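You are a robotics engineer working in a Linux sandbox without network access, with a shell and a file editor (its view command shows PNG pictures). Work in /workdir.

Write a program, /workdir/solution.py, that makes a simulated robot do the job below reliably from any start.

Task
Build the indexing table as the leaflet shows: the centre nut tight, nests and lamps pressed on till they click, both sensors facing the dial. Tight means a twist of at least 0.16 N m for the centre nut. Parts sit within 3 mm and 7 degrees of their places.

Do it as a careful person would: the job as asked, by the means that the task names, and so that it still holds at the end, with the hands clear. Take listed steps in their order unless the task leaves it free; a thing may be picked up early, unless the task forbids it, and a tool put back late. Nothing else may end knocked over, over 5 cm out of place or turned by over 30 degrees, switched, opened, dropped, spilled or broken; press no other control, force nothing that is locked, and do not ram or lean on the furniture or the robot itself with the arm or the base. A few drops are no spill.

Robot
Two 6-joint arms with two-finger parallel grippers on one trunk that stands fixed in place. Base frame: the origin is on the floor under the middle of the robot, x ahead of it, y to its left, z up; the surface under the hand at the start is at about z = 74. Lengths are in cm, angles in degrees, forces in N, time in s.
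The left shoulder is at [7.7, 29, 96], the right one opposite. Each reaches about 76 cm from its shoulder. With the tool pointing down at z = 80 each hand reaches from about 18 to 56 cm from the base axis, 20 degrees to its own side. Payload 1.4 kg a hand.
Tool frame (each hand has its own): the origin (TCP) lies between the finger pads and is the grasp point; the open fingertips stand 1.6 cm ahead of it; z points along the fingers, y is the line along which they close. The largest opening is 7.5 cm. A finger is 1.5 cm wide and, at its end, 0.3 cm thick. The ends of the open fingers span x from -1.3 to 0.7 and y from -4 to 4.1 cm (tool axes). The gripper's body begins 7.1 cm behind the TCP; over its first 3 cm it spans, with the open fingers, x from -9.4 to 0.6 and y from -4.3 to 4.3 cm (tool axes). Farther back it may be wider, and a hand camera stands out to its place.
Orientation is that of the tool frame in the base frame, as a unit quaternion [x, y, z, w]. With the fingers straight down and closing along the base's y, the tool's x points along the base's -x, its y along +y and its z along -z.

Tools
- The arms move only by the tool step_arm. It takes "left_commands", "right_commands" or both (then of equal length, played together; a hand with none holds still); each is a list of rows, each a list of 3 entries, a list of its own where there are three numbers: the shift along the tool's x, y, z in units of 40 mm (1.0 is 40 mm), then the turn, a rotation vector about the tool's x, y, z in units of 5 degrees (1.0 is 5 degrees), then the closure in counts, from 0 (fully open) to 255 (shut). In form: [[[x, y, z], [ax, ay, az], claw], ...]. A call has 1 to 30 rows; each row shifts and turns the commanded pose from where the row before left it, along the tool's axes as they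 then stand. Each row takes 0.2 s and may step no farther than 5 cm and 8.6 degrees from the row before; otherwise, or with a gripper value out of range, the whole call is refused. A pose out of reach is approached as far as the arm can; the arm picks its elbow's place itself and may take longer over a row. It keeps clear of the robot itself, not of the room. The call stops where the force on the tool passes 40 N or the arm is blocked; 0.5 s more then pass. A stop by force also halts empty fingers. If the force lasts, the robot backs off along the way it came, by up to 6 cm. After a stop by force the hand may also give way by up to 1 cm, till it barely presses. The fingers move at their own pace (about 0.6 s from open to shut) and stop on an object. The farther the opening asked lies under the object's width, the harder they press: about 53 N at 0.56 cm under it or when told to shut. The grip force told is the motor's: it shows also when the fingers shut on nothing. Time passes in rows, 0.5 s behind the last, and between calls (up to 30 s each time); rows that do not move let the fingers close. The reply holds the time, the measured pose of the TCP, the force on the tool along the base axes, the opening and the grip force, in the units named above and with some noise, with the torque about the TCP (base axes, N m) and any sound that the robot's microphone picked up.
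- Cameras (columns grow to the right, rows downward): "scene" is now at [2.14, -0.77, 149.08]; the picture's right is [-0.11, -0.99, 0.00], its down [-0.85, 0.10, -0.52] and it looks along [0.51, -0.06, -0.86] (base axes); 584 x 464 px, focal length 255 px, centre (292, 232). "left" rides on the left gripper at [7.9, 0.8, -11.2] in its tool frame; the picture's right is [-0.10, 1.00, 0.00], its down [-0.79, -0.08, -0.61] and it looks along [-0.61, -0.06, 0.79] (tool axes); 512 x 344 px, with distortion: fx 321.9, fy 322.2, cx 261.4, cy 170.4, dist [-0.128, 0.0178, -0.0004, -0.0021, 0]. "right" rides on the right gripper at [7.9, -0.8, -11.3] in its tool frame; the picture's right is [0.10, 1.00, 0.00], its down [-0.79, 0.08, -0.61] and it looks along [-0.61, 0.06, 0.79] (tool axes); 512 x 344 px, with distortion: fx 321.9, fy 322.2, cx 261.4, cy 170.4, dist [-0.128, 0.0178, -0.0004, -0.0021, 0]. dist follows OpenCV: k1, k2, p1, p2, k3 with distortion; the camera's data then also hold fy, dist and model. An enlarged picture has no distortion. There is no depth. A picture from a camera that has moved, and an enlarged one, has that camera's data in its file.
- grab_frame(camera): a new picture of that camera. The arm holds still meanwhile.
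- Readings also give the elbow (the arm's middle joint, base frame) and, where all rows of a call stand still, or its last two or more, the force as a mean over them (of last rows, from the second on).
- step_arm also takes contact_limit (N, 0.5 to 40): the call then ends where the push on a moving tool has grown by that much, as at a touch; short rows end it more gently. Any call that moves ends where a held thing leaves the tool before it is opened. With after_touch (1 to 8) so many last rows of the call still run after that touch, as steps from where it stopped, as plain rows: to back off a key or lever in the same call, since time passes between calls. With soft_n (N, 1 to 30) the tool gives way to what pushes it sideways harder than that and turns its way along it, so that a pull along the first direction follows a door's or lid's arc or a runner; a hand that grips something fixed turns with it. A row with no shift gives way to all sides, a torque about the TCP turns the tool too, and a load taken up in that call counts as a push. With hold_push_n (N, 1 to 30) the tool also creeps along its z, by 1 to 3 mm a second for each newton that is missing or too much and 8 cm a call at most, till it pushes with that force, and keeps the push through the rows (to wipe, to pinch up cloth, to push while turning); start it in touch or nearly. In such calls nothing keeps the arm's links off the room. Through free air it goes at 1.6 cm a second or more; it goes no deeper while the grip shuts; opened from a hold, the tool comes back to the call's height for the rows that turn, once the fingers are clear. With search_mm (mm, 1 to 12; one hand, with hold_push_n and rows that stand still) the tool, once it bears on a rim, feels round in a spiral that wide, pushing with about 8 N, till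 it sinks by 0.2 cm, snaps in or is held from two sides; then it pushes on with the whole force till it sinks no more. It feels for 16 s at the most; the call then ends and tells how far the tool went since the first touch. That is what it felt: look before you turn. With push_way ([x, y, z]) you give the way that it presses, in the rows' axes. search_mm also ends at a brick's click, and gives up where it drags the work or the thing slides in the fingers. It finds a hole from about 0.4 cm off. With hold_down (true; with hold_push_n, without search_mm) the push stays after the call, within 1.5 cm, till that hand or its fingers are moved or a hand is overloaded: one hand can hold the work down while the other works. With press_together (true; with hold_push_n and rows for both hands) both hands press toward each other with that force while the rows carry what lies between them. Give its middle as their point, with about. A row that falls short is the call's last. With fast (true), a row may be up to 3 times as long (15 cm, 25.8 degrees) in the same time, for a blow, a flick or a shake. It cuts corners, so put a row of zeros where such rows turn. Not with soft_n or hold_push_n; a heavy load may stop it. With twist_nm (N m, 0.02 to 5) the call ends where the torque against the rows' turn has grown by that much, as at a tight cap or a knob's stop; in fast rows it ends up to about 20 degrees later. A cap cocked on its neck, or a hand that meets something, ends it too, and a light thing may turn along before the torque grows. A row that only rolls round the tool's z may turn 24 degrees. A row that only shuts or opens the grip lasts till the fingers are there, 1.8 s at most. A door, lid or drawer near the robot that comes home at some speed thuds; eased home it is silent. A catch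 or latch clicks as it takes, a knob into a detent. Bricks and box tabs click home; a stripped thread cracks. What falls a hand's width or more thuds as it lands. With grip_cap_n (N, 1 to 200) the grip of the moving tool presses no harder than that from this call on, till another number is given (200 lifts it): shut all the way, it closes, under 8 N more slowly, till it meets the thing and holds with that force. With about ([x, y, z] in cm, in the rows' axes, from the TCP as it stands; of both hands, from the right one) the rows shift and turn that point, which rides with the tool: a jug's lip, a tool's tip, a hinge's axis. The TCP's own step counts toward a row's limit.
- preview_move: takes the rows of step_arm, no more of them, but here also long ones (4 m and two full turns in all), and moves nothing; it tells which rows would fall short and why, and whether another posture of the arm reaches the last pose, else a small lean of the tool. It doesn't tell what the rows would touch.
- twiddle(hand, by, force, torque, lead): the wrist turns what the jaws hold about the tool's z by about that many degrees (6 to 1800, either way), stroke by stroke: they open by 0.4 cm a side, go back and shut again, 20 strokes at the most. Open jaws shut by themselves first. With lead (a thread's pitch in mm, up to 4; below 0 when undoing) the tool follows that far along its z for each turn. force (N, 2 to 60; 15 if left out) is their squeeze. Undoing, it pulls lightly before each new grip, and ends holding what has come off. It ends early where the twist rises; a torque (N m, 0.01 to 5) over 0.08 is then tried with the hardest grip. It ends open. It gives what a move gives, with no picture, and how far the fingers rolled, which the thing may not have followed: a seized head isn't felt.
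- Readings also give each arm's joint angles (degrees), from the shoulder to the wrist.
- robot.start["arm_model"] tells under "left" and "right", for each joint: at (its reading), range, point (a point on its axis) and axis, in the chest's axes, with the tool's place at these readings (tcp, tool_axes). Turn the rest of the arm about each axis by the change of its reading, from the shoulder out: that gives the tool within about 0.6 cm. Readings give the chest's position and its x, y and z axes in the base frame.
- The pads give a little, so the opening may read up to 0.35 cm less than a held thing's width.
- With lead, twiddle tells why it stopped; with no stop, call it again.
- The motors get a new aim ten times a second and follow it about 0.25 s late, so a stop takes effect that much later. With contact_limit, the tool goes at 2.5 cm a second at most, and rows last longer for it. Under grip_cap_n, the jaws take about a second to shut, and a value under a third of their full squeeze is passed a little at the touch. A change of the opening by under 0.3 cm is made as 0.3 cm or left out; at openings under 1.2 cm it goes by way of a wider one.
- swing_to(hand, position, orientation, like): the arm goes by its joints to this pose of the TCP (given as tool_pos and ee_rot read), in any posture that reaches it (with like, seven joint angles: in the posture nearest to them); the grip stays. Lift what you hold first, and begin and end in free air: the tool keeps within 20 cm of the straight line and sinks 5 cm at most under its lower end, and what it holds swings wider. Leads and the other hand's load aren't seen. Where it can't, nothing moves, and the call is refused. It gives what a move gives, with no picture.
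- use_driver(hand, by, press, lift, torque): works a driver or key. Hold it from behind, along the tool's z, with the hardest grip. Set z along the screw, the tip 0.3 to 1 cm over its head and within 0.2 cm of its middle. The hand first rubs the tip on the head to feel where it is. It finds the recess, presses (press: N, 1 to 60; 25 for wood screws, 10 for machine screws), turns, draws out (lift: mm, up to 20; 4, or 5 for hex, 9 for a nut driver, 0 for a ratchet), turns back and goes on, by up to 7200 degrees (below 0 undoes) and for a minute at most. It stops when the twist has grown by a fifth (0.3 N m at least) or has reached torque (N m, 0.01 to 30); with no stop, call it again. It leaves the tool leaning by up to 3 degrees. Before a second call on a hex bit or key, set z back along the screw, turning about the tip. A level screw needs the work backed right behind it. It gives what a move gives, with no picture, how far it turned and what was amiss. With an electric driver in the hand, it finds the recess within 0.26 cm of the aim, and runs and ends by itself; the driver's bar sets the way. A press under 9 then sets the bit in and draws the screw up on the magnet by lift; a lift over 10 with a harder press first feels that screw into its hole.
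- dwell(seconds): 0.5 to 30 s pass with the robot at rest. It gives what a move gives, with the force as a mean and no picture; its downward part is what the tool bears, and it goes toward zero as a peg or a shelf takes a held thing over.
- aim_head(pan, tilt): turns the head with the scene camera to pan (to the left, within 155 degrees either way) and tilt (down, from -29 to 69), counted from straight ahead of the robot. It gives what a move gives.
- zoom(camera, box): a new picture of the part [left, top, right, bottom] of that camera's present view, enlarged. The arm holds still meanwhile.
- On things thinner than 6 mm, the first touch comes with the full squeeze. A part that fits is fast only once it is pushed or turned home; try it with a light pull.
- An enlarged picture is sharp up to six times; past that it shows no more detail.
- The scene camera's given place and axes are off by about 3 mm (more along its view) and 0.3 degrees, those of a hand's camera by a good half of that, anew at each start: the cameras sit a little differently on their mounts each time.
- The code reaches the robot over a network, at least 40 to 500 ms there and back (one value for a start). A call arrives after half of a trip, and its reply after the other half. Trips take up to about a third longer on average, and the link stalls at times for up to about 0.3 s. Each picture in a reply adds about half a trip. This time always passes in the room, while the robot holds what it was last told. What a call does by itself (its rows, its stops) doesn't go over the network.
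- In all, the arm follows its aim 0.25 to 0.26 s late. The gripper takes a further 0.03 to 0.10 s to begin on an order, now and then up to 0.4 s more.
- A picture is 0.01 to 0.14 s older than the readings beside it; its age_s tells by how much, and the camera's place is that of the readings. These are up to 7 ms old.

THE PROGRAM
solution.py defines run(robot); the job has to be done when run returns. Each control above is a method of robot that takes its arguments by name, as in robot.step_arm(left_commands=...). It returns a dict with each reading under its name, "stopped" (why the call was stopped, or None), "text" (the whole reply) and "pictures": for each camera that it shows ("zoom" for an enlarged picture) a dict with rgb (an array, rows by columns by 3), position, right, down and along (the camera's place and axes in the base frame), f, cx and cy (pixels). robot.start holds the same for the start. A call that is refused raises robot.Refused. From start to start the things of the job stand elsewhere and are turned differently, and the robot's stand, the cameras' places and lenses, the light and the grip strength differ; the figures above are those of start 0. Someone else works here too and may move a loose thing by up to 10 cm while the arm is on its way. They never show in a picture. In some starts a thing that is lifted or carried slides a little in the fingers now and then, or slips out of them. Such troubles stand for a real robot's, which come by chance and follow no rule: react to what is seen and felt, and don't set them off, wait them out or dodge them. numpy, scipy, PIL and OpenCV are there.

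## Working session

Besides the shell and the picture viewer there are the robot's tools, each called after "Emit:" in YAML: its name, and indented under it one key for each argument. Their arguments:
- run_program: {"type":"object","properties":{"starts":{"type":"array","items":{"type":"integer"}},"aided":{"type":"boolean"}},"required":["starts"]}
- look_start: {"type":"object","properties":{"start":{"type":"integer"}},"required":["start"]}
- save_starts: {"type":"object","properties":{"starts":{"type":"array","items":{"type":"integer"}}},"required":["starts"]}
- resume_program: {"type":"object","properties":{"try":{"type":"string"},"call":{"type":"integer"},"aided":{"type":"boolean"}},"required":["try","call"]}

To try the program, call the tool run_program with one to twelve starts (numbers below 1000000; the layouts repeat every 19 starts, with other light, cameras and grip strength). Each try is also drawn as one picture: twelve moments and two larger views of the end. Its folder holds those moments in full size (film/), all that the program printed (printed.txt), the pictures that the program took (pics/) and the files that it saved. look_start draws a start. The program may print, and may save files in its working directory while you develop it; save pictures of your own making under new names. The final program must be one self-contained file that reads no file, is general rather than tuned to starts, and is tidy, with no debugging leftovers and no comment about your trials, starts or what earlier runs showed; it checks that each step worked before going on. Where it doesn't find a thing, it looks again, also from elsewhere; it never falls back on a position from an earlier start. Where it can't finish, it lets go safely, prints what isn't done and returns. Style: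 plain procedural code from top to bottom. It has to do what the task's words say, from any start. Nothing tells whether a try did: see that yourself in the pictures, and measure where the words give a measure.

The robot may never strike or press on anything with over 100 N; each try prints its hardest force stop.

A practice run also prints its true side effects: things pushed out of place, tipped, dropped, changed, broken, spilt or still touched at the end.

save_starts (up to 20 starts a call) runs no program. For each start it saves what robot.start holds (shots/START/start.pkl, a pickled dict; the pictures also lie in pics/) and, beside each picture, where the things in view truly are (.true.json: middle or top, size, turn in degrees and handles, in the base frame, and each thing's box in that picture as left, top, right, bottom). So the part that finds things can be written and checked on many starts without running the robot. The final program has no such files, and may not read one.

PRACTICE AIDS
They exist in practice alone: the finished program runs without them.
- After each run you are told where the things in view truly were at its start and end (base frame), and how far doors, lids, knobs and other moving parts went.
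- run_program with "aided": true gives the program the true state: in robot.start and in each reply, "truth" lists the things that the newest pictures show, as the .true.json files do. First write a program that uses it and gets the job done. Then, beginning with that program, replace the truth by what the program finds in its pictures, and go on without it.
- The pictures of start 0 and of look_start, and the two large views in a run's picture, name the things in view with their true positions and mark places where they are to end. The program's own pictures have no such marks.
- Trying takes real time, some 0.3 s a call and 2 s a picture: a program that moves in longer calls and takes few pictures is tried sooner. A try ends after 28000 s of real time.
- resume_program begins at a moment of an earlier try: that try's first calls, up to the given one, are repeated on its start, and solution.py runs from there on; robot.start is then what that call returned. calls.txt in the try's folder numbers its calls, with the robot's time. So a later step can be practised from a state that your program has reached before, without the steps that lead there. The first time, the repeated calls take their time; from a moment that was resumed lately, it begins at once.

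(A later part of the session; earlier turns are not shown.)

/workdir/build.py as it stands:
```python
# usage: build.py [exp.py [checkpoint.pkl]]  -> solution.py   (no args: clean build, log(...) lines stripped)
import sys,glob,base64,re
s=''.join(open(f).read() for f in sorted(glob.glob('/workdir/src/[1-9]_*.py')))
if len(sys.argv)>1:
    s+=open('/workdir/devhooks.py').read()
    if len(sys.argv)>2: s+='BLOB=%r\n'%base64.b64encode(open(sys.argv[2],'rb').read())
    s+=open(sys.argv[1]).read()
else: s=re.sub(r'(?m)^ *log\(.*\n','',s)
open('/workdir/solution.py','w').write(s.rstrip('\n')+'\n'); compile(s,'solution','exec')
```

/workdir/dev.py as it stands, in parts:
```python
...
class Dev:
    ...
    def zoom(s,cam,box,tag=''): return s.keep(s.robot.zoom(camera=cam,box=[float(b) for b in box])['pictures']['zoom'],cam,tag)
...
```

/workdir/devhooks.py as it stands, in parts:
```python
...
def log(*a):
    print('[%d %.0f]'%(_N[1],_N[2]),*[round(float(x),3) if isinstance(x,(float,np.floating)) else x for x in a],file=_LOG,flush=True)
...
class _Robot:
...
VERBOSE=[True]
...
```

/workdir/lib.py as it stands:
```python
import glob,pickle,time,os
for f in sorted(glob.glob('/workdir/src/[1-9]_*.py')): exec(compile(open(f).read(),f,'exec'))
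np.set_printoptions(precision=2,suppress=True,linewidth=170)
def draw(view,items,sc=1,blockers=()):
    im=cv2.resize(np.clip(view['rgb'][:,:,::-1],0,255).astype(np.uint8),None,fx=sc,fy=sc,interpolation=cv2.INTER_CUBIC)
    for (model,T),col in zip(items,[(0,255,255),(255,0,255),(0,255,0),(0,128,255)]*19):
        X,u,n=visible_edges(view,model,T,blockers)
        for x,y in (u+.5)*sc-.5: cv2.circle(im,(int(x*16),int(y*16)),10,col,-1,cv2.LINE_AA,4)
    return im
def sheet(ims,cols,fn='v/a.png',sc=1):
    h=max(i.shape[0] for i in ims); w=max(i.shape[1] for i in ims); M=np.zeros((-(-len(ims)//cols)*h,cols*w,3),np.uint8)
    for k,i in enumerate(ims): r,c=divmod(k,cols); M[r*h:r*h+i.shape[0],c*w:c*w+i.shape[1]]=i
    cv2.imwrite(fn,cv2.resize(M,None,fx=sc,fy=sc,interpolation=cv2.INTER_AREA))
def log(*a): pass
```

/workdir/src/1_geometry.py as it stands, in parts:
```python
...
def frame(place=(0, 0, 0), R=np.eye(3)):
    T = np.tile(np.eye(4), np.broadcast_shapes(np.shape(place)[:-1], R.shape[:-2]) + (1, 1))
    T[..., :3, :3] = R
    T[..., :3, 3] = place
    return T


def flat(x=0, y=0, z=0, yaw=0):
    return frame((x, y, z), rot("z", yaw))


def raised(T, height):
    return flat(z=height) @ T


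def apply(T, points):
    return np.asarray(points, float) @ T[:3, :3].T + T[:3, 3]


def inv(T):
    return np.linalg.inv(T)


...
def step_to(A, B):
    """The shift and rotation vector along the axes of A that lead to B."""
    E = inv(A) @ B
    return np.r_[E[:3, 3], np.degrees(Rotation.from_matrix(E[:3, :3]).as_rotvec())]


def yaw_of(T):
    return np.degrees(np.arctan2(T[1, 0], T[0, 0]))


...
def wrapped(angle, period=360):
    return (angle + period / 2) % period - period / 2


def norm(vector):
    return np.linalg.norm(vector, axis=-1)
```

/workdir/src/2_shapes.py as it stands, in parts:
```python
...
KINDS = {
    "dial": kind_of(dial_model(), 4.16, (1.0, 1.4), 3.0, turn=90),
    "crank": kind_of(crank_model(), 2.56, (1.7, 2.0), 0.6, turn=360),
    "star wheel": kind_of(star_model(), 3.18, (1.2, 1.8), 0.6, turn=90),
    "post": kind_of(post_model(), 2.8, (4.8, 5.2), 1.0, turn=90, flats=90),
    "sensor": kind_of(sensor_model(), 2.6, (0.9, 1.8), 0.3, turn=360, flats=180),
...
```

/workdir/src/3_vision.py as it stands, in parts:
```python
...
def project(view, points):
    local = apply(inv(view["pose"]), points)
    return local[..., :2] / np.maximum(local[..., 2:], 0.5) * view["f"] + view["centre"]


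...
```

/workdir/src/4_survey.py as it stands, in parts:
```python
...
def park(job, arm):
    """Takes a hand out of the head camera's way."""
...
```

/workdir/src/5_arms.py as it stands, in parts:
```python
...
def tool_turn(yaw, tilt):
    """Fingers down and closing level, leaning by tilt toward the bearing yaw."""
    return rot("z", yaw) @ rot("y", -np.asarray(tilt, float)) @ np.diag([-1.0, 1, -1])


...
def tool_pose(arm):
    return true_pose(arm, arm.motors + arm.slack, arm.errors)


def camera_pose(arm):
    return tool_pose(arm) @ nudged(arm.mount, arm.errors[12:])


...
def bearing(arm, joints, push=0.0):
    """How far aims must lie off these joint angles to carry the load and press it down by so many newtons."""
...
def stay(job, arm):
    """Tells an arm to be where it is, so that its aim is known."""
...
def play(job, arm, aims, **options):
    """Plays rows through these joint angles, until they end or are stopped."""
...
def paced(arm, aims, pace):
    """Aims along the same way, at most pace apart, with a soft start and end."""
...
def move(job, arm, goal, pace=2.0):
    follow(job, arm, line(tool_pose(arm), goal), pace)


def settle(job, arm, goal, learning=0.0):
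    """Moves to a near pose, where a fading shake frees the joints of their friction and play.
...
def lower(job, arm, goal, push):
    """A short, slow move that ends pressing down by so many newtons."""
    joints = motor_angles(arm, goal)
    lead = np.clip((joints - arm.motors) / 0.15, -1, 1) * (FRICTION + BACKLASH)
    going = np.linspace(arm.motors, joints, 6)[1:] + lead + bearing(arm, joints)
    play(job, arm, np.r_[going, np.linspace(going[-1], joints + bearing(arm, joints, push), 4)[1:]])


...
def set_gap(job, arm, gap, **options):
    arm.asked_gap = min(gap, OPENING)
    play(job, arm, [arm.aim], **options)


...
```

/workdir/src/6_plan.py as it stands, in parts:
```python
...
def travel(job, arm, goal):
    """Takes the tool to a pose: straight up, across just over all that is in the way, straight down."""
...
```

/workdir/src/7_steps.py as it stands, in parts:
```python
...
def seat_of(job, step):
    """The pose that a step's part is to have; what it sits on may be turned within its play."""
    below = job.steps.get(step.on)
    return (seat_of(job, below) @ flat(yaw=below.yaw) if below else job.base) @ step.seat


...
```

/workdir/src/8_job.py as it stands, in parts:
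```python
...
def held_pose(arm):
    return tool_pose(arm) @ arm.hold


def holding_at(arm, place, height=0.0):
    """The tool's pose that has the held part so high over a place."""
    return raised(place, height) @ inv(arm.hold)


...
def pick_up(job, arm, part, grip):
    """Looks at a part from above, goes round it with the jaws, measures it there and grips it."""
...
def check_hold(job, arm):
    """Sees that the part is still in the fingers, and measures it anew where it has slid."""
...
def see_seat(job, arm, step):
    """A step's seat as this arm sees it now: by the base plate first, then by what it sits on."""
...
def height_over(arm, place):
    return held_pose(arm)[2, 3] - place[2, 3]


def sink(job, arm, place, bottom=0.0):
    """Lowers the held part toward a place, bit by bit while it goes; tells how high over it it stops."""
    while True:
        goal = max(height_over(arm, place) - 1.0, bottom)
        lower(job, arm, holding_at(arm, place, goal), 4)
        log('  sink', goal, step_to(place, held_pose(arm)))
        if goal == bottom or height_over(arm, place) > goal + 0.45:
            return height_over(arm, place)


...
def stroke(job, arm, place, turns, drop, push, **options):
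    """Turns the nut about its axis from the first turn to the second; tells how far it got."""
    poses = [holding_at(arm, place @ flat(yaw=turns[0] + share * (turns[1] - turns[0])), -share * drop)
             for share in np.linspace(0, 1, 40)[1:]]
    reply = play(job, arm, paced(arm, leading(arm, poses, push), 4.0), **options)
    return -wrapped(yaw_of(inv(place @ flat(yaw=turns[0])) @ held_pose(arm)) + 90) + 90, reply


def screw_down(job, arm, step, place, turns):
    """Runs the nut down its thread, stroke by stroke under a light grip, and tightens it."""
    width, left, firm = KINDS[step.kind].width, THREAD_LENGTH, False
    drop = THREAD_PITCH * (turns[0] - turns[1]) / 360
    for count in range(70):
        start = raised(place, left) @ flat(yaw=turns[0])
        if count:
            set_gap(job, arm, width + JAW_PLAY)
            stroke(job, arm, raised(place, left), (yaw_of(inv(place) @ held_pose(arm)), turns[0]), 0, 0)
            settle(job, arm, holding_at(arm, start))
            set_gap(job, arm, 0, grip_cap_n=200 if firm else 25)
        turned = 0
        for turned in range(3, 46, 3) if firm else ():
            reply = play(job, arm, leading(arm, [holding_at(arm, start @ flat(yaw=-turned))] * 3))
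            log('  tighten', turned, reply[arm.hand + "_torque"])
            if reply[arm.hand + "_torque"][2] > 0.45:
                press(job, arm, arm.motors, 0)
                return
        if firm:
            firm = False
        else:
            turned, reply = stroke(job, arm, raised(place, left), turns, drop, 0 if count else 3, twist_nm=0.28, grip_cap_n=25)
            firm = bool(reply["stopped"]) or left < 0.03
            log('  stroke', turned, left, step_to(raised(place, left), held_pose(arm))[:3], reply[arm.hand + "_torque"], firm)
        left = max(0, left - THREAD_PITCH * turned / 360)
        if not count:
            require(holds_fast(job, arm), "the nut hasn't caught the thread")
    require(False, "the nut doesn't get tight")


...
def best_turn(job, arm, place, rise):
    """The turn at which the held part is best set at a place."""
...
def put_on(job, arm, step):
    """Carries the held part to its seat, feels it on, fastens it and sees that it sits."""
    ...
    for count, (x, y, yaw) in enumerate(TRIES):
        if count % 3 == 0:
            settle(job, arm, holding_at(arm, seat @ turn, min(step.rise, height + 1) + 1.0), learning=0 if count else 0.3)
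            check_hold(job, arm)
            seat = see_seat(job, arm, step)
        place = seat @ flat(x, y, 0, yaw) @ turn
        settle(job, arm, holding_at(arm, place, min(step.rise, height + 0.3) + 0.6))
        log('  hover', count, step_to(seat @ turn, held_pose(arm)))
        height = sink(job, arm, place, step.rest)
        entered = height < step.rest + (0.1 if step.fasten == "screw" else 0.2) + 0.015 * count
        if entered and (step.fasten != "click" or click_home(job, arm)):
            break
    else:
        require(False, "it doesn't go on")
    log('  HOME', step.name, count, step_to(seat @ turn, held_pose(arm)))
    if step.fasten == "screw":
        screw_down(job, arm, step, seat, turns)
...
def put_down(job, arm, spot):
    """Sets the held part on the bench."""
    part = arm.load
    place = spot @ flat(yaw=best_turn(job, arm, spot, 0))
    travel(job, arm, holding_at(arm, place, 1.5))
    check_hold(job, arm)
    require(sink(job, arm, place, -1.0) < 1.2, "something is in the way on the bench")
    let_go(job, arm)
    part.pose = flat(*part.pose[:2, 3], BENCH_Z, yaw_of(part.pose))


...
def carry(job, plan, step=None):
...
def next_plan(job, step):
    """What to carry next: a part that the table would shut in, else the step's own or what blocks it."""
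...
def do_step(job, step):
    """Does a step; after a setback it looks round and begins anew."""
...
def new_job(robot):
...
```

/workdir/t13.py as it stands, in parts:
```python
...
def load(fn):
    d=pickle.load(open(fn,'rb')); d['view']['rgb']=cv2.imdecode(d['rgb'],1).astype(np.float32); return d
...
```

View /workdir/v/a.png

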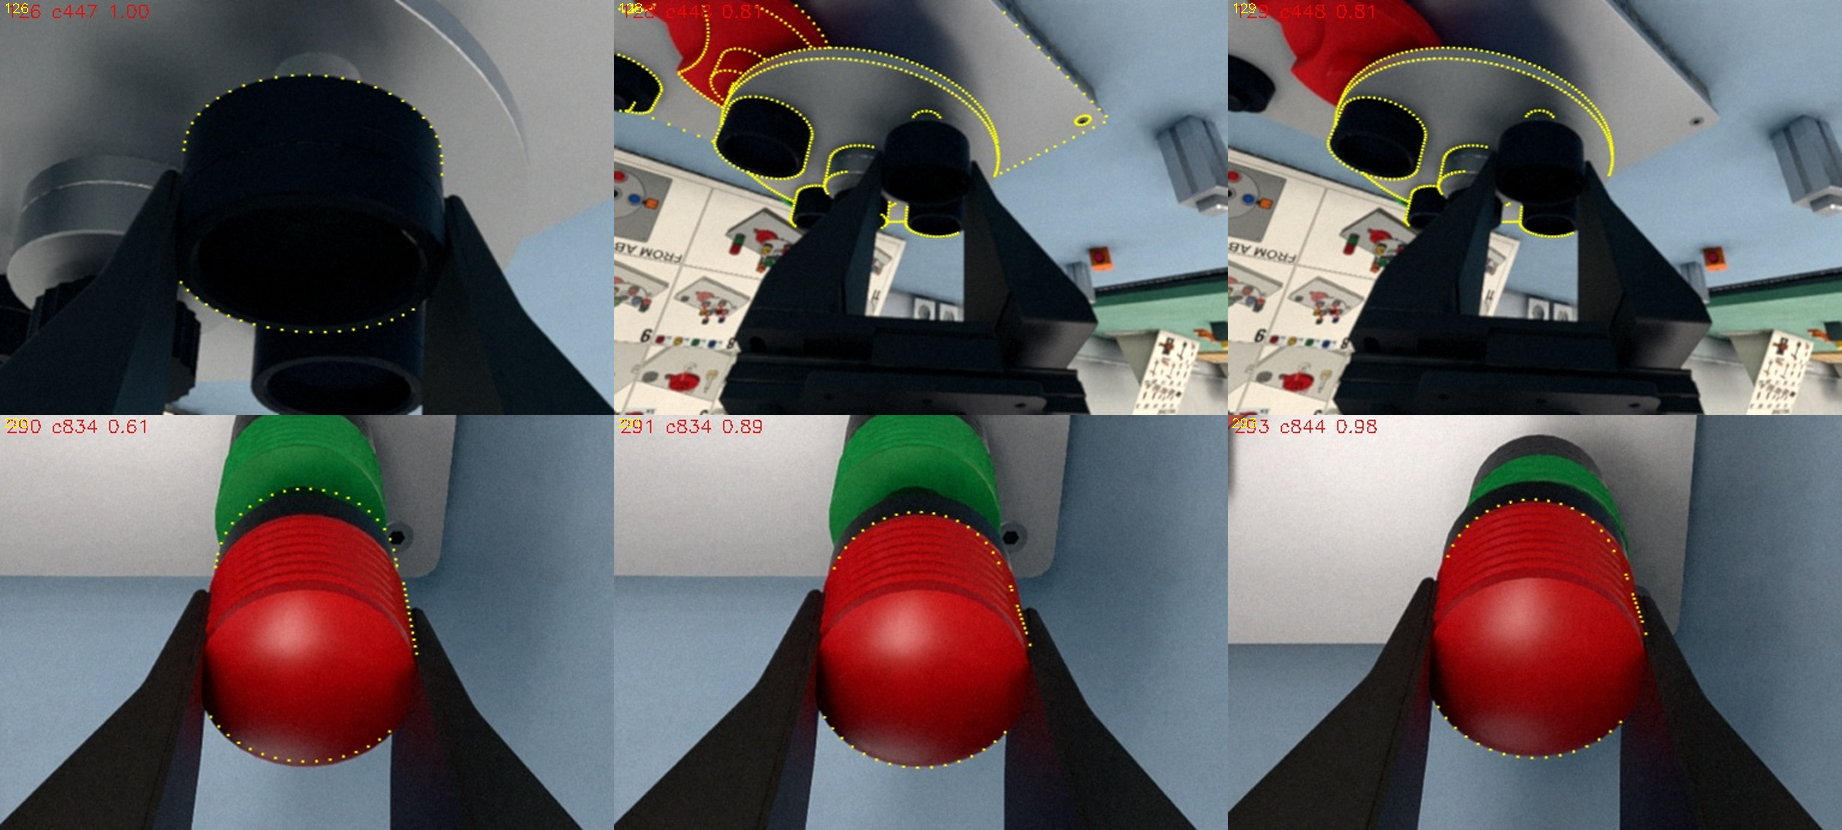

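```bash
cd /workdir && ls shots | head -5; f=$(ls shots/*/pics/*left*.true.json 2>/dev/null| head -1); [ -z "$f" ] && f=$(find shots -name "*left*.true.json" | head -1); echo $f; head -c 900 $f; echo; grep -n "truth" x*.py e*.py | head -10 | cut -c1-220
```

```text
0
1
10
11
12
shots/0/pics/000_left.true.json
{"time_s": 0.0, "things": [{"name": "short bush", "centre": [31.6, -18.4, 74.6], "size": [2.8, 2.8, 1.2], "yaw": 41.0, "tilt": 0, "foot_top_z": [74.0, 75.2], "box": [-3, 43, 26, 70]}, {"name": "tall bush", "centre": [51.5, 18.7, 74.9], "size": [2.8, 2.8, 1.8], "yaw": -76.0, "tilt": 0, "foot_top_z": [74.0, 75.8], "box": [302, 157, 323, 180]}, {"name": "drive crank", "centre": [32.2, -30.2, 75.4], "size": [9.5, 7.5, 2.8], "yaw": 146.0, "tilt": 0, "foot_top_z": [74.0, 76.8]}, {"name": "star wheel", "centre": [39.4, 37.1, 75.8], "size": [8.0, 8.0, 3.6], "yaw": 179.0, "tilt": 0, "foot_top_z": [74.0, 77.6], "box": [418, 47, 497, 117]}, {"name": "dial plate", "centre": [69.6, 38.9, 75.1], "size": [14.8, 14.8, 2.2], "yaw": -157.0, "tilt": 0, "foot_top_z": [74.0, 76.2]}, {"name": "red workpiece", "centre": [48.1, -42.7, 75.2], "size": [3.0, 3.0, 2.4], "yaw": -153.0, "tilt": 0, "foot_top_z": [74.0
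e4.py:2:    D=Dev(robot); truth={}
e4.py:12:            for x in r.get('truth',[]): truth[(x['name'],tuple(x['centre']))]=x
e4.py:14:    pickle.dump(list(truth.values()),open('truth.pkl','wb'))
```

```bash
cd /workdir && python3 - <<'E'
s=open('src/8_job.py').read()
s=s.replace('''def sink(job, arm, place, bottom=0.0):
    """Lowers the held part toward a place, bit by bit while it goes; tells how high over it it stops."""
    while True:
        goal = max(height_over(arm, place) - 1.0, bottom)
        lower(job, arm, holding_at(arm, place, goal), 4)
        log('  sink', goal, step_to(place, held_pose(arm)))
        if goal == bottom or height_over(arm, place) > goal + 0.45:
            return height_over(arm, place)
''','''def sink(job, arm, place, top, bottom):
    """Lowers the held part past the height top, bit by bit while it goes; tells how high it stops."""
    goal = top - 0.6
    while True:
        lower(job, arm, holding_at(arm, place, goal), 3.5)
        height = height_over(arm, place)
        log('  sink', goal, step_to(place, held_pose(arm)))
        if goal <= bottom or height > goal + 0.3:
            return height
        goal = max(height - 1.0, bottom)
''')
s=s.replace("height = sink(job, arm, place, step.rest)","height = sink(job, arm, place, min(step.rise, height + 0.3), step.rest - 0.2)")
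s=s.replace("sink(job, arm, place, -1.0) < 1.2","sink(job, arm, place, 0.6, -1.0) < 1.2")
s=s.replace("""            stroke(job, arm, raised(place, left), (yaw_of(inv(place) @ held_pose(arm)), turns[0]), 0, 0)
""","""            here = turns[0] + wrapped(yaw_of(inv(start) @ held_pose(arm)) + 90) - 90
            stroke(job, arm, raised(place, left), (here, turns[0]), 0, 0)
""")
open('src/8_job.py','w').write(s)
E
cat > x15.py <<'E'
def truth_of(job,arm,name,near):
    view=dict(job.wide[arm.hand],pose=camera_pose(arm)); c=np.clip(project(view,near),(64,43),(448,301))
    r=job.robot.zoom(camera=arm.hand,box=np.r_[c-(64,43),c+(64,43)].tolist())
    T=[t for t in r.get('truth',[]) if name in t['name']]
    if not T: log('   no truth',[t['name'] for t in r.get('truth',[])]); return np.full(3,np.nan),np.nan,np.nan
    t=min(T,key=lambda t:norm(np.array(t['centre'])-near)); return np.array(t['centre']),t['yaw'],t['tilt']
def trial(job,step,rng,rows):
    plan=next_plan(job,step)
    while plan.spot is not None: carry(job,plan,step); plan=next_plan(job,step)
    arm=plan.arm
    for a in job.arms.values():
        if a is not arm: park(job,a)
    pick_up(job,arm,plan.part,plan.grip)
    seat=seat_of(job,step); turn=flat(yaw=best_turn(job,arm,seat,step.rise)); mid=(0,0,KINDS[step.kind].height/2); name=step.kind
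    travel(job,arm,holding_at(arm,seat@turn,step.rise+1.6))
    for count in range(9):
        if count%3==0:
            settle(job,arm,holding_at(arm,seat@turn,step.rise+1.0),learning=0 if count else 0.3)
            check_hold(job,arm); seat=see_seat(job,arm,step)
        row=dict(step=step.name,hand=arm.hand,count=count,seat=seat,base=job.base)
        row['dial']=truth_of(job,arm,'dial plate',job.base[:3,3]+(0,0,5))
        off=np.r_[rng.uniform(-.22,.22,2),0]*(count%3>0); place=frame(off)@seat@turn; row['off']=off
        settle(job,arm,holding_at(arm,place,step.rise+.6))
        row['hover']=held_pose(arm); row['hover_t']=truth_of(job,arm,name,apply(held_pose(arm),mid)); row['tool']=tool_pose(arm)
        row['h']=sink(job,arm,place,step.rise,step.rest-.2)
        row['sunk']=held_pose(arm); row['sunk_t']=truth_of(job,arm,name,apply(held_pose(arm),mid)); row['F']=job.robot.last[arm.hand+'_wrist_force']
        rows.append(row); pickle.dump(rows,open('rows.pkl','wb'))
    put_on(job,arm,step)
def run(robot):
    robot=_Robot(robot); VERBOSE[0]=False; KEEP[0]=True; job=new_job(robot); rng=np.random.default_rng(0); rows=[]
    try:
        for step in job.steps.values():
            if step.fasten=='click':
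                try: trial(job,step,rng,rows)
                except RuntimeError as e: log('TROUBLE',e); job.stale=True; do_step(job,step)
            elif step.name in('tall bush','short bush','crank','star wheel','dial'): do_step(job,step)
        arm=job.arms['right']; park(job,job.arms['left']); set_gap(job,arm,0.5)
        T=frame(apply(job.base,(-6,-11,1.7+.1)),tool_turn(20,10)); travel(job,arm,raised(T,1)); lower(job,arm,raised(T,-.3),3); joints=arm.motors
        for push in (20,28,33,38,42):
            r=play(job,arm,paced(arm,[joints+bearing(arm,joints,push)],.6)); log('PRESS',push,r['stopped'],r['right_wrist_force'],[k for k in r if k not in robot.start],[l[:200] for l in r['text'].split('\n') if l.split(':')[0] not in r])
        stay(job,arm); move(job,arm,raised(T,4))
    except Exception: log('CRASH',traceback.format_exc())
E
python3 build.py x15.py
```

```text
(no output)
```

Emit:
run_program:
  starts: [1,6,8,11,13,15]
  aided: true

```text
start 1: the program ran to its end; ended at 1591 s after 862 calls; force stops 1, the hardest at 40 N; side effects: none; picture: runs/031_start1/film.png
truly, at the start (base frame, cm): short bush middle [33.7, 19.0, 74.6], turned 65.0 degrees; tall bush middle [31.0, 32.5, 74.9], turned -80.0 degrees; drive crank middle [58.7, -40.2, 75.4], turned 168.0 degrees; star wheel middle [42.2, 55.7, 75.8], turned -168.0 degrees; dial plate middle [46.7, 37.1, 75.1], turned 6.0 degrees; red workpiece middle [59.9, -8.3, 75.2], turned -43.0 degrees; yellow workpiece middle [44.8, -42.5, 75.2], turned -165.0 degrees; green workpiece middle [54.6, -29.3, 75.2], turned -19.0 degrees; blue workpiece middle [49.0, -28.8, 75.2], turned 141.0 degrees; sensor post middle [65.8, 44.6, 77.6], turned 156.0 degrees; light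 sensor middle [54.9, 55.9, 75.4], turned -158.0 degrees; sensor post middle [33.0, 38.6, 77.6], turned 26.0 degrees; light sensor middle [59.1, 30.2, 75.4], turned 45.0 degrees; centre nut middle [62.0, 23.3, 74.8], turned -141.0 degrees; dial nest middle [34.1, -7.8, 74.9], turned 73.0 degrees; dial nest middle [32.6, 3.4, 74.9], turned -5.0 degrees
truly, at the end (base frame, cm): short bush middle [46.0, 5.0, 77.2], turned -65.0 degrees; tall bush middle [46.0, 12.0, 77.5], turned -80.0 degrees; drive crank middle [46.0, 4.0, 79.2], turned -90.0 degrees; star wheel middle [46.0, 12.0, 80.2], turned -179.0 degrees; dial plate middle [46.0, 12.0, 82.1], turned 91.0 degrees; red workpiece middle [59.9, -8.3, 75.2], turned -43.0 degrees; sensor post middle [65.8, 44.6, 77.6], turned 156.0 degrees; light sensor middle [54.9, 55.9, 75.4], turned -158.0 degrees; sensor post middle [33.0, 38.6, 77.6], turned 26.0 degrees; light sensor middle [59.1, 30.2, 75.4], turned 45.0 degrees; centre nut middle [62.0, 23.3, 74.8], turned -141.0 degrees; dial nest middle [46.0, 17.4, 82.6], turned -136.0 degrees; dial nest middle [51.4, 12.0, 82.6], turned -175.0 degrees; dial nest middle [40.6, 11.9, 82.6], turned 67.0 degrees; dial nest middle [46.1, 6.6, 82.6], turned -90.0 degrees; green signal lamp middle [54.5, -0.5, 80.0], turned -67.0 degrees

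start 6: the program ran to its end; ended at 1286 s after 744 calls; force stops 0; side effects: none; picture: runs/031_start6/film.png
truly, at the start (base frame, cm): short bush middle [33.1, -18.0, 74.6], turned 91.0 degrees; tall bush middle [33.9, 6.9, 74.9], turned -50.0 degrees; drive crank middle [38.6, -57.1, 75.4], turned 58.0 degrees; star wheel middle [38.2, 16.6, 75.8], turned -76.0 degrees; dial plate middle [53.8, 20.1, 75.1], turned -173.0 degrees; red workpiece middle [49.0, -43.9, 75.2], turned -79.0 degrees; yellow workpiece middle [38.9, -39.6, 75.2], turned -14.0 degrees; green workpiece middle [69.3, -45.4, 75.2], turned 101.0 degrees; blue workpiece middle [32.1, -43.5, 75.2], turned 18.0 degrees; sensor post middle [38.7, 29.5, 77.6], turned -54.0 degrees; sensor post middle [54.3, 38.9, 77.6], turned -3.0 degrees; light sensor middle [62.1, 6.1, 75.4], turned -103.0 degrees; centre nut middle [31.6, -0.1, 74.8], turned -174.0 degrees; dial nest middle [31.5, -33.8, 74.9], turned -133.0 degrees; dial nest middle [40.8, -30.3, 74.9], turned 66.0 degrees; dial nest middle [55.4, -58.8, 74.9], turned 143.0 degrees
truly, at the end (base frame, cm): short bush middle [46.0, -15.0, 77.2], turned 16.0 degrees; tall bush middle [46.0, -8.0, 77.5], turned 150.0 degrees; drive crank middle [46.0, -16.0, 79.2], turned -90.0 degrees; star wheel middle [46.0, -8.0, 80.2], turned -89.0 degrees; dial plate middle [46.0, -8.0, 82.1], turned 91.0 degrees; red workpiece middle [49.0, -43.9, 75.2], turned -79.0 degrees; yellow workpiece middle [38.9, -39.6, 75.2], turned -14.0 degrees; green workpiece middle [69.3, -45.4, 75.2], turned 101.0 degrees; blue workpiece middle [32.1, -43.5, 75.2], turned 18.0 degrees; sensor post middle [38.7, 29.5, 77.6], turned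 -54.0 degrees; light sensor middle [43.0, 44.3, 75.4], turned 8.0 degrees; sensor post middle [54.3, 38.9, 77.6], turned -3.0 degrees; light sensor middle [62.1, 6.1, 75.4], turned -103.0 degrees; centre nut middle [31.6, -0.1, 74.8], turned -174.0 degrees; dial nest middle [51.4, -7.9, 82.6], turned -6.0 degrees; dial nest middle [45.9, -2.6, 82.6], turned -58.0 degrees

start 8: the program ran to its end; ended at 1137 s after 753 calls; force stops 1, the hardest at 41 N; side effects: none; picture: runs/031_start8/film.png
truly, at the start (base frame, cm): short bush middle [31.3, 1.0, 74.6], turned -121.0 degrees; tall bush middle [31.9, -7.8, 74.9], turned -52.0 degrees; drive crank middle [35.3, -41.1, 75.4], turned -112.0 degrees; star wheel middle [35.7, 26.9, 75.8], turned 13.0 degrees; dial plate middle [53.5, 29.0, 75.1], turned -82.0 degrees; red workpiece middle [54.6, -28.1, 75.2], turned -84.0 degrees; yellow workpiece middle [39.7, -26.0, 75.2], turned -140.0 degrees; green workpiece middle [32.1, -21.4, 75.2], turned 100.0 degrees; blue workpiece middle [65.9, -47.1, 75.2], turned 86.0 degrees; sensor post middle [37.0, 44.2, 77.6], turned 77.0 degrees; light sensor middle [35.4, 36.5, 75.4], turned 98.0 degrees; sensor post middle [42.4, 40.9, 77.6], turned 138.0 degrees; light sensor middle [41.7, 50.2, 75.4], turned -78.0 degrees; dial nest middle [54.8, -22.3, 74.9], turned 78.0 degrees; dial nest middle [43.9, -19.3, 74.9], turned -40.0 degrees; dial nest middle [32.3, -28.2, 74.9], turned 108.0 degrees
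truly, at the end (base frame, cm): short bush middle [46.0, -5.0, 77.2], turned 114.0 degrees; tall bush middle [46.0, 2.0, 77.5], turned 27.0 degrees; drive crank middle [46.0, -6.0, 79.2], turned -90.0 degrees; star wheel middle [46.0, 2.0, 80.2], turned 1.0 degrees; dial plate middle [46.0, 2.0, 82.1], turned -89.0 degrees; red workpiece middle [54.6, -28.1, 75.2], turned -84.0 degrees; yellow workpiece middle [39.7, -26.0, 75.2], turned -140.0 degrees; green workpiece middle [32.1, -21.4, 75.2], turned 100.0 degrees; blue workpiece middle [65.9, -47.1, 75.2], turned 86.0 degrees; sensor post middle [37.0, 44.2, 77.6], turned 77.0 degrees; light sensor middle [35.4, 36.5, 75.4], turned 98.0 degrees; sensor post middle [42.4, 40.9, 77.6], turned 138.0 degrees; light sensor middle [41.7, 50.2, 75.4], turned -78.0 degrees; centre nut middle [77.0, 24.4, 74.8], turned -59.0 degrees; dial nest middle [51.4, 2.1, 82.6], turned 73.0 degrees; dial nest middle [40.6, 1.9, 82.6], turned -104.0 degrees
dial: it isn't where it was

start 11: the program ran to its end; ended at 1362 s after 813 calls; force stops 0; side effects: none; picture: runs/031_start11/film.png
truly, at the start (base frame, cm): short bush middle [43.5, -19.5, 74.6], turned 153.0 degrees; tall bush middle [62.8, -1.2, 74.9], turned 15.0 degrees; drive crank middle [34.4, -31.2, 75.4], turned 15.0 degrees; star wheel middle [38.5, 21.8, 75.8], turned 89.0 degrees; dial plate middle [54.7, 27.7, 75.1], turned -39.0 degrees; red workpiece middle [46.7, -45.8, 75.2], turned -170.0 degrees; yellow workpiece middle [39.8, -40.5, 75.2], turned 173.0 degrees; green workpiece middle [56.7, -45.9, 75.2], turned 173.0 degrees; blue workpiece middle [61.2, -26.8, 75.2], turned 124.0 degrees; sensor post middle [30.4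, 14.6, 77.6], turned 162.0 degrees; light sensor middle [64.0, 47.4, 75.4], turned 156.0 degrees; sensor post middle [32.9, 48.2, 77.6], turned 53.0 degrees; light sensor middle [50.7, 47.1, 75.4], turned -135.0 degrees; centre nut middle [37.2, 34.0, 74.8], turned -82.0 degrees; dial nest middle [61.2, -34.0, 74.9], turned 117.0 degrees; dial nest middle [31.3, -8.6, 74.9], turned -134.0 degrees
truly, at the end (base frame, cm): short bush middle [46.0, -5.0, 77.2], turned -36.0 degrees; tall bush middle [46.0, 2.0, 77.5], turned 15.0 degrees; drive crank middle [46.0, -6.0, 79.2], turned -90.0 degrees; star wheel middle [46.0, 2.0, 80.2], turned 88.0 degrees; dial plate middle [46.0, 2.0, 82.1], turned -2.0 degrees; blue workpiece middle [61.2, -26.8, 75.2], turned 124.0 degrees; sensor post middle [30.4, 14.6, 77.6], turned 162.0 degrees; light sensor middle [64.0, 47.4, 75.4], turned 156.0 degrees; sensor post middle [32.9, 48.2, 77.6], turned 53.0 degrees; light sensor middle [50.7, 47.1, 75.4], turned -135.0 degrees; centre nut middle [37.2, 34.0, 74.8], turned -82.0 degrees; dial nest middle [51.4, 1.8, 82.6], turned 173.0 degrees; dial nest middle [46.2, 7.4, 82.6], turned -38.0 degrees; dial nest middle [45.8, -3.4, 82.6], turned -89.0 degrees; dial nest middle [40.6, 2.2, 82.6], turned 51.0 degrees; green signal lamp middle [54.5, -10.5, 80.0], turned -167.0 degrees

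start 13: the program ran to its end; ended at 1279 s after 800 calls; force stops 0; side effects: none; picture: runs/031_start13/film.png
truly, at the start (base frame, cm): short bush middle [59.7, -23.4, 74.6], turned 17.0 degrees; tall bush middle [39.3, 49.5, 74.9], turned -65.0 degrees; drive crank middle [73.4, -18.3, 75.4], turned -36.0 degrees; star wheel middle [40.6, 57.9, 75.8], turned 165.0 degrees; dial plate middle [55.9, 37.3, 75.1], turned 139.0 degrees; red workpiece middle [40.4, -8.6, 75.2], turned -50.0 degrees; yellow workpiece middle [70.6, -35.8, 75.2], turned 157.0 degrees; green workpiece middle [64.3, 13.8, 75.2], turned -130.0 degrees; blue workpiece middle [32.7, -19.9, 75.2], turned 144.0 degrees; sensor post middle [57.1, 58.7, 77.6], turned -92.0 degrees; light sensor middle [51.2, 53.8, 75.4], turned -16.0 degrees; sensor post middle [34.3, 32.6, 77.6], turned -158.0 degrees; light sensor middle [34.7, 40.4, 75.4], turned 109.0 degrees; centre nut middle [33.4, 10.3, 74.8], turned 126.0 degrees; dial nest middle [47.7, -16.4, 74.9], turned -160.0 degrees; dial nest middle [45.6, -31.1, 74.9], turned -63.0 degrees
truly, at the end (base frame, cm): short bush middle [46.0, 5.0, 77.2], turned 22.0 degrees; tall bush middle [46.0, 12.0, 77.5], turned 65.0 degrees; drive crank middle [46.0, 4.0, 79.2], turned -90.0 degrees; star wheel middle [46.0, 12.0, 80.2], turned -1.0 degrees; dial plate middle [46.0, 12.0, 82.1], turned -91.0 degrees; red workpiece middle [40.4, -8.6, 75.2], turned -50.0 degrees; yellow workpiece middle [70.6, -35.8, 75.2], turned 157.0 degrees; green workpiece middle [64.3, 13.8, 75.2], turned -130.0 degrees; blue workpiece middle [32.7, -19.9, 75.2], turned 144.0 degrees; sensor post middle [57.1, 58.7, 77.6], turned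 -92.0 degrees; light sensor middle [51.2, 53.8, 75.4], turned -16.0 degrees; sensor post middle [34.3, 32.6, 77.6], turned -158.0 degrees; light sensor middle [34.7, 40.4, 75.4], turned 109.0 degrees; centre nut middle [33.4, 10.3, 74.8], turned 126.0 degrees; dial nest middle [51.4, 11.9, 82.6], turned -159.0 degrees; dial nest middle [40.6, 12.0, 82.6], turned -12.0 degrees
crank: the hand can't set it there with this grip

start 15: the program ran to its end; ended at 1286 s after 806 calls; force stops 0; side effects: none; picture: runs/031_start15/film.png
truly, at the start (base frame, cm): short bush middle [33.1, -18.6, 74.6], turned -138.0 degrees; tall bush middle [41.2, 43.3, 74.9], turned -98.0 degrees; drive crank middle [35.9, -28.4, 75.4], turned 28.0 degrees; star wheel middle [33.9, 27.1, 75.8], turned -155.0 degrees; dial plate middle [56.6, 25.1, 75.1], turned 175.0 degrees; red workpiece middle [55.2, -26.3, 75.2], turned 167.0 degrees; green workpiece middle [48.9, -28.7, 75.2], turned 92.0 degrees; blue workpiece middle [38.1, -41.7, 75.2], turned 173.0 degrees; sensor post middle [35.1, 17.5, 77.6], turned 136.0 degrees; light sensor middle [44.8, 21.2, 75.4], turned 47.0 degrees; sensor post middle [43.3, 32.9, 77.6], turned -38.0 degrees; light sensor middle [53.1, 52.6, 75.4], turned -174.0 degrees; centre nut middle [33.0, 9.9, 74.8], turned -164.0 degrees; dial nest middle [61.9, -12.4, 74.9], turned -168.0 degrees; dial nest middle [32.8, -1.2, 74.9], turned -147.0 degrees; dial nest middle [52.8, -44.3, 74.9], turned 101.0 degrees
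truly, at the end (base frame, cm): tall bush middle [46.0, 2.0, 77.5], turned 132.0 degrees; drive crank middle [46.0, -6.0, 79.2], turned -89.0 degrees; star wheel middle [46.0, 2.0, 80.2], turned 89.0 degrees; dial plate middle [46.0, 2.0, 82.1], turned 180.0 degrees; red workpiece middle [55.2, -26.3, 75.2], turned 167.0 degrees; yellow workpiece middle [54.5, -34.8, 75.2], turned -81.0 degrees; green workpiece middle [48.9, -28.7, 75.2], turned 92.0 degrees; sensor post middle [35.1, 17.5, 77.6], turned 136.0 degrees; light sensor middle [44.8, 21.2, 75.4], turned 47.0 degrees; sensor post middle [43.3, 32.9, 77.6], turned -38.0 degrees; light sensor middle [53.1, 52.6, 75.4], turned -174.0 degrees; centre nut middle [33.0, 9.9, 74.8], turned -164.0 degrees; dial nest middle [40.6, 2.0, 82.6], turned 149.0 degrees; dial nest middle [46.0, 7.4, 82.6], turned 44.0 degrees; dial nest middle [46.0, -3.4, 82.6], turned 151.0 degrees; dial nest middle [51.4, 2.0, 82.6], turned -123.0 degrees
```

```bash
cd /workdir; grep -h "PRESS\|CRASH" runs/031_start{1,8}/log.txt | cut -c1-520; grep -c "no truth" runs/031_start*/log.txt; cat > t24.py <<'E'
exec(open('lib.py').read())
import sys
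ST={'blue':90,'green':0,'yellow':-90,'red':180}; SH={1:(46,12),6:(46,-8),8:(46,2),11:(46,2),13:(46,12),15:(46,2)}
D=[]
for s in SH:
    rows=pickle.load(open(f'runs/031_start{s}/rows.pkl','rb')); c=np.array([*SH[s],76.6])
    for r in rows:
        nest=r['step'].startswith('nest'); kind='nest' if nest else r['step']; mid=np.array([0,0,KINDS[kind].height/2])
        if nest:
            yaw=wrapped(r['dial'][1],90); ts=apply(flat(*c,ST[r['step'][9:]]+yaw),(5.37,0,5.0))
        else: ts=c+(8.5,-12.5,1.4+3.25*(kind=='red lamp'))
        ax=r['tool'][:3,0].copy(); ax[2]=0; ax/=norm(ax); B=np.array([ax,np.cross((0,0,1),ax),(0,0,1)])
        eh=apply(r['hover'],mid)-apply(r['seat'],mid); th=r['hover_t'][0]-ts-mid
        es=apply(r['sunk'],mid)-apply(r['seat'],mid); tsk=r['sunk_t'][0]-ts-mid
        D.append((s,r['step'],r['hand'],r['count'],B@r['off'],B@eh,B@th,B@es,B@tsk,r['h'],r['sunk_t'][2]))
for s in SH:
    for st in dict.fromkeys(d[1] for d in D):
        d=[x for x in D if x[0]==s and x[1]==st]
        if not d: continue
        f=lambda i,j:np.array([x[i]-x[j] for x in d])
        print(s,st[-9:],d[0][2][0],'vis',np.nanmean(f(6,5),0),np.nanstd(f(6,5),0)[:2],'hov-off',np.nanstd(f(5,4),0)[:2],'true slide',np.nanmean(f(8,6),0)[:2],np.nanstd(f(8,6),0)[:2],'z',' '.join('%.1f/%.1f'%(x[8][2],x[9]) for x in d[:6]))
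pickle.dump(D,open('v/D.pkl','wb'))
E
python3 t24.py 2>&1 | grep -v Warn
```

```text
[854 1575] PRESS 20 None [1.6, 1.5, 17.4] ["right joints allow a turn about the tool's z of", 'stops so far'] []
[855 1577] PRESS 28 None [2.8, 1.6, 26.3] ["right joints allow a turn about the tool's z of", 'stops so far'] []
[856 1578] PRESS 33 None [1.9, 2.2, 28.2] ["right joints allow a turn about the tool's z of", 'stops so far'] []
[858 1581] PRESS 38 stopped in row 5 (right hand): the arm was blocked (hand on something outside); the commanded pose is now the measured one [0.8, -0.6, 3.9] ["right joints allow a turn about the tool's z of", 'stops so far', 'stopped in row 5 (right hand)'] []
[860 1588] PRESS 42 stopped in row 28 (right hand): the arm was blocked (hand on something outside); the commanded pose is now the measured one [-0.3, -0.2, 4.8] ["right joints allow a turn about the tool's z of", 'stops so far', 'stopped in row 28 (right hand)'] []
[746 1128] PRESS 20 None [-1.1, 0.5, 20.0] ["right joints allow a turn about the tool's z of", 'stops so far'] []
[747 1130] PRESS 28 None [-1.3, -0.3, 27.2] ["right joints allow a turn about the tool's z of", 'stops so far'] []
[748 1132] PRESS 33 None [-1.1, -0.5, 30.8] ["right joints allow a turn about the tool's z of", 'stops so far'] []
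[749 1133] PRESS 38 None [-0.7, -0.4, 36.1] ["right joints allow a turn about the tool's z of", 'stops so far'] []
[751 1135] PRESS 42 stopped in row 3 (right hand): the force on the tool passed its limit at 41 N (the readings are from after the stop); the commanded pose is now the measured one [0.2, -0.1, 2.6] ["right joints allow a turn about the tool's z of", 'stops so far', 'stopped in row 3 (right hand)'] []
runs/031_start1/log.txt:36
runs/031_start11/log.txt:36
runs/031_start13/log.txt:36
runs/031_start15/log.txt:36
runs/031_start6/log.txt:36
runs/031_start8/log.txt:36
  print(s,st[-9:],d[0][2][0],'vis',np.nanmean(f(6,5),0),np.nanstd(f(6,5),0)[:2],'hov-off',np.nanstd(f(5,4),0)[:2],'true slide',np.nanmean(f(8,6),0)[:2],np.nanstd(f(8,6),0)[:2],'z',' '.join('%.1f/%.1f'%(x[8][2],x[9]) for x in d[:6]))
  var = nanvar(a, axis=axis, dtype=dtype, out=out, ddof=ddof,
1  for blue l vis [0.06 0.05 0.11] [0.06 0.05] hov-off [0.07 0.07] true slide [-0.02  0.02] [0.04 0.06] z 0.1/-0.1 0.6/0.3 0.6/0.3 -0.0/-0.2 0.6/0.3 0.6/0.3
1 for green l vis [ 0.13 -0.    0.11] [0.04 0.04] hov-off [0.07 0.11] true slide [-0.09  0.1 ] [0.07 0.08] z 0.1/-0.2 0.5/0.2 0.1/-0.1 0.1/-0.2 0.6/0.3 0.2/-0.2
1 or yellow r vis [-7.49  1.24 -1.32] [0.12 0.18] hov-off [0.12 0.09] true slide [0.01 0.01] [0.05 0.03] z 0.1/-0.0 0.1/0.4 0.1/-0.0 0.1/-0.0 0.1/-0.1 0.1/-0.0
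1 t for red l vis [-0.83 -7.67 -1.02] [0.15 0.13] hov-off [0.06 0.09] true slide [0.01 0.02] [0.07 0.06] z 0.1/-0.1 0.1/-0.1 0.1/0.3 0.1/-0.1 0.1/-0.1 0.1/-0.1
1 reen lamp r vis [nan nan nan] [nan nan] hov-off [0.11 0.13] true slide [nan nan] [nan nan] z nan/0.8 nan/0.7 nan/0.8 nan/0.8 nan/0.5 nan/0.7
1 red lamp r vis [nan nan nan] [nan nan] hov-off [0.12 0.04] true slide [nan nan] [nan nan] z nan/0.6 nan/0.6 nan/0.8 nan/0.5 nan/0.5 nan/0.6
6  for blue r vis [ 0.07 -0.02  0.15] [0.06 0.04] hov-off [0.04 0.14] true slide [-0.07  0.07] [0.12 0.11] z 0.1/-0.2 0.5/0.2 0.6/0.2 -0.0/-0.3 -0.0/-0.2 0.5/0.2
6 for green r vis [ 0.16 -0.01  0.07] [0.03 0.06] hov-off [0.13 0.05] true slide [-0.16  0.03] [0.12 0.08] z -0.0/-0.1 0.5/0.3 -0.0/-0.2 0.1/-0.1 0.6/0.3 -0.0/-0.2
6 or yellow r vis [ 2.59 -7.11 -1.04] [0.1  0.11] hov-off [0.06 0.08] true slide [-0.04  0.02] [0.09 0.04] z 0.1/0.2 0.1/-0.2 0.1/-0.1 0.1/0.3 0.1/0.3 0.1/0.3
6 t for red r vis [-1.21 -7.57 -1.18] [0.12 0.15] hov-off [0.06 0.08] true slide [0.02 0.01] [0.05 0.04] z 0.1/0.0 0.1/0.0 0.1/0.4 0.1/-0.1 0.1/0.4 0.2/0.4
6 reen lamp r vis [nan nan nan] [nan nan] hov-off [0.05 0.06] true slide [nan nan] [nan nan] z nan/0.7 nan/0.9 nan/0.9 nan/0.9 nan/0.7 nan/0.9
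6 red lamp r vis [nan nan nan] [nan nan] hov-off [0.07 0.08] true slide [nan nan] [nan nan] z nan/0.9 nan/0.7 nan/0.9 nan/0.7 nan/0.7 nan/0.9
8  for blue r vis [21.72 15.63 -8.8 ] [0.21 0.21] hov-off [0.05 0.05] true slide [0. 0.] [0. 0.] z -7.6/-0.1 -7.6/0.3 -7.6/0.4 -7.6/-0.0 -7.6/-0.1 -7.6/0.4
8 for green r vis [0.19 0.06 0.13] [0.07 0.08] hov-off [0.06 0.07] true slide [-0.21 -0.02] [0.08 0.08] z 0.1/-0.1 0.1/-0.1 0.1/-0.1 0.1/-0.1 0.1/-0.2 0.1/-0.1
8 or yellow r vis [-7.48  1.18 -1.11] [0.05 0.2 ] hov-off [0.05 0.03] true slide [0.01 0.01] [0.05 0.03] z 0.1/-0.1 0.1/-0.1 0.1/-0.1 0.1/-0.1 0.1/-0.1 0.1/-0.1
8 t for red r vis [0.12 0.1  0.05] [0.02 0.04] hov-off [0.06 0.06] true slide [-0.05 -0.02] [0.05 0.06] z 0.1/-0.1 0.1/-0.0 0.6/0.4 0.1/0.0 0.6/0.5 0.6/0.5
8 reen lamp r vis [nan nan nan] [nan nan] hov-off [0.06 0.09] true slide [nan nan] [nan nan] z nan/0.7 nan/0.6 nan/0.8 nan/0.9 nan/0.9 nan/0.9
8 red lamp r vis [nan nan nan] [nan nan] hov-off [0.06 0.06] true slide [nan nan] [nan nan] z nan/0.6 nan/0.6 nan/0.8 nan/0.7 nan/0.8 nan/0.6
11  for blue l vis [0.09 0.06 0.1 ] [0.04 0.05] hov-off [0.05 0.05] true slide [-0.05 -0.01] [0.04 0.07] z 0.1/-0.1 0.5/0.4 0.6/0.4 0.1/-0.1 0.6/0.4 0.5/0.3
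11 for green r vis [0.13 0.03 0.05] [0.05 0.08] hov-off [0.06 0.04] true slide [-0.17  0.02] [0.1  0.06] z 0.1/-0.0 0.1/-0.1 0.1/-0.1 0.1/-0.1 0.6/0.4 0.1/-0.1
11 or yellow r vis [-7.69  1.16 -1.07] [0.07 0.08] hov-off [0.06 0.04] true slide [0.05 0.03] [0.04 0.03] z 0.1/-0.1 0.1/0.4 0.1/0.3 0.1/0.3 0.1/0.3 0.1/0.4
11 t for red r vis [-3.95 -6.7  -1.2 ] [0.13 0.09] hov-off [0.08 0.07] true slide [0.05 0.01] [0.07 0.02] z 0.1/-0.1 0.1/-0.0 0.1/0.4 0.1/0.4 0.1/0.4 0.1/0.4
11 reen lamp r vis [nan nan nan] [nan nan] hov-off [0.04 0.05] true slide [nan nan] [nan nan] z nan/0.8 nan/0.8 nan/0.8 nan/0.6 nan/0.8 nan/0.8
11 red lamp r vis [nan nan nan] [nan nan] hov-off [0.05 0.05] true slide [nan nan] [nan nan] z nan/0.6 nan/0.6 nan/0.6 nan/0.6 nan/0.8 nan/0.6
13  for blue l vis [-29.8  -15.88  -8.8 ] [0.2  0.17] hov-off [0.04 0.11] true slide [0. 0.] [0. 0.] z -7.6/-0.2 -7.6/-0.3 -7.6/0.2 -7.6/0.2 -7.6/0.2 -7.6/0.2
13 for green l vis [0.13 0.04 0.03] [0.08 0.12] hov-off [0.08 0.09] true slide [-0.19  0.  ] [0.15 0.08] z 0.1/-0.1 0.1/-0.1 0.1/-0.1 0.1/-0.1 0.6/0.4 0.6/0.4
13 or yellow r vis [-7.53  0.41 -1.08] [0.22 0.14] hov-off [0.17 0.05] true slide [0.02 0.02] [0.08 0.07] z 0.1/-0.1 0.1/0.3 0.1/-0.2 0.1/-0.0 0.1/-0.0 0.1/0.4
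13 t for red r vis [0.23 0.09 0.06] [0.05 0.17] hov-off [0.09 0.04] true slide [-0.02  0.03] [0.11 0.1 ] z 0.1/-0.0 0.1/-0.1 0.1/-0.1 0.5/0.3 0.6/0.4 0.6/0.4
13 reen lamp r vis [nan nan nan] [nan nan] hov-off [0.09 0.08] true slide [nan nan] [nan nan] z nan/0.7 nan/0.6 nan/0.7 nan/0.5 nan/0.6 nan/0.7
13 red lamp r vis [nan nan nan] [nan nan] hov-off [0.11 0.1 ] true slide [nan nan] [nan nan] z nan/0.6 nan/0.8 nan/0.8 nan/0.6 nan/0.7 nan/0.6
15  for blue l vis [0.06 0.04 0.13] [0.09 0.04] hov-off [0.04 0.11] true slide [-0.01  0.04] [0.08 0.06] z 0.1/-0.2 0.5/0.3 0.6/0.4 0.1/-0.1 0.1/-0.1 0.6/0.4
15 for green r vis [ 3.83 -6.5  -1.03] [0.18 0.11] hov-off [0.1  0.05] true slide [-0.03  0.01] [0.05 0.01] z 0.1/0.4 0.1/-0.1 0.1/0.4 -0.0/-0.1 0.1/0.4 0.1/-0.1
15 or yellow r vis [10.19 -3.76 -1.05] [0.15 0.16] hov-off [0.05 0.1 ] true slide [-0.05  0.02] [0.06 0.05] z 0.2/-0.2 0.4/0.3 0.2/-0.2 0.2/-0.1 0.4/0.3 0.2/-0.1
15 t for red r vis [ 0.23 -0.05  0.08] [0.07 0.06] hov-off [0.06 0.06] true slide [-0.05 -0.1 ] [0.06 0.12] z 0.1/-0.1 0.6/0.4 0.1/-0.1 0.6/0.4 0.6/0.3 0.6/0.3
15 reen lamp r vis [nan nan nan] [nan nan] hov-off [0.04 0.07] true slide [nan nan] [nan nan] z nan/0.8 nan/0.8 nan/0.8 nan/0.8 nan/0.8 nan/0.8
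15 red lamp r vis [nan nan nan] [nan nan] hov-off [0.09 0.06] true slide [nan nan] [nan nan] z nan/0.7 nan/0.6 nan/0.7 nan/0.6 nan/0.6 nan/0.6
```

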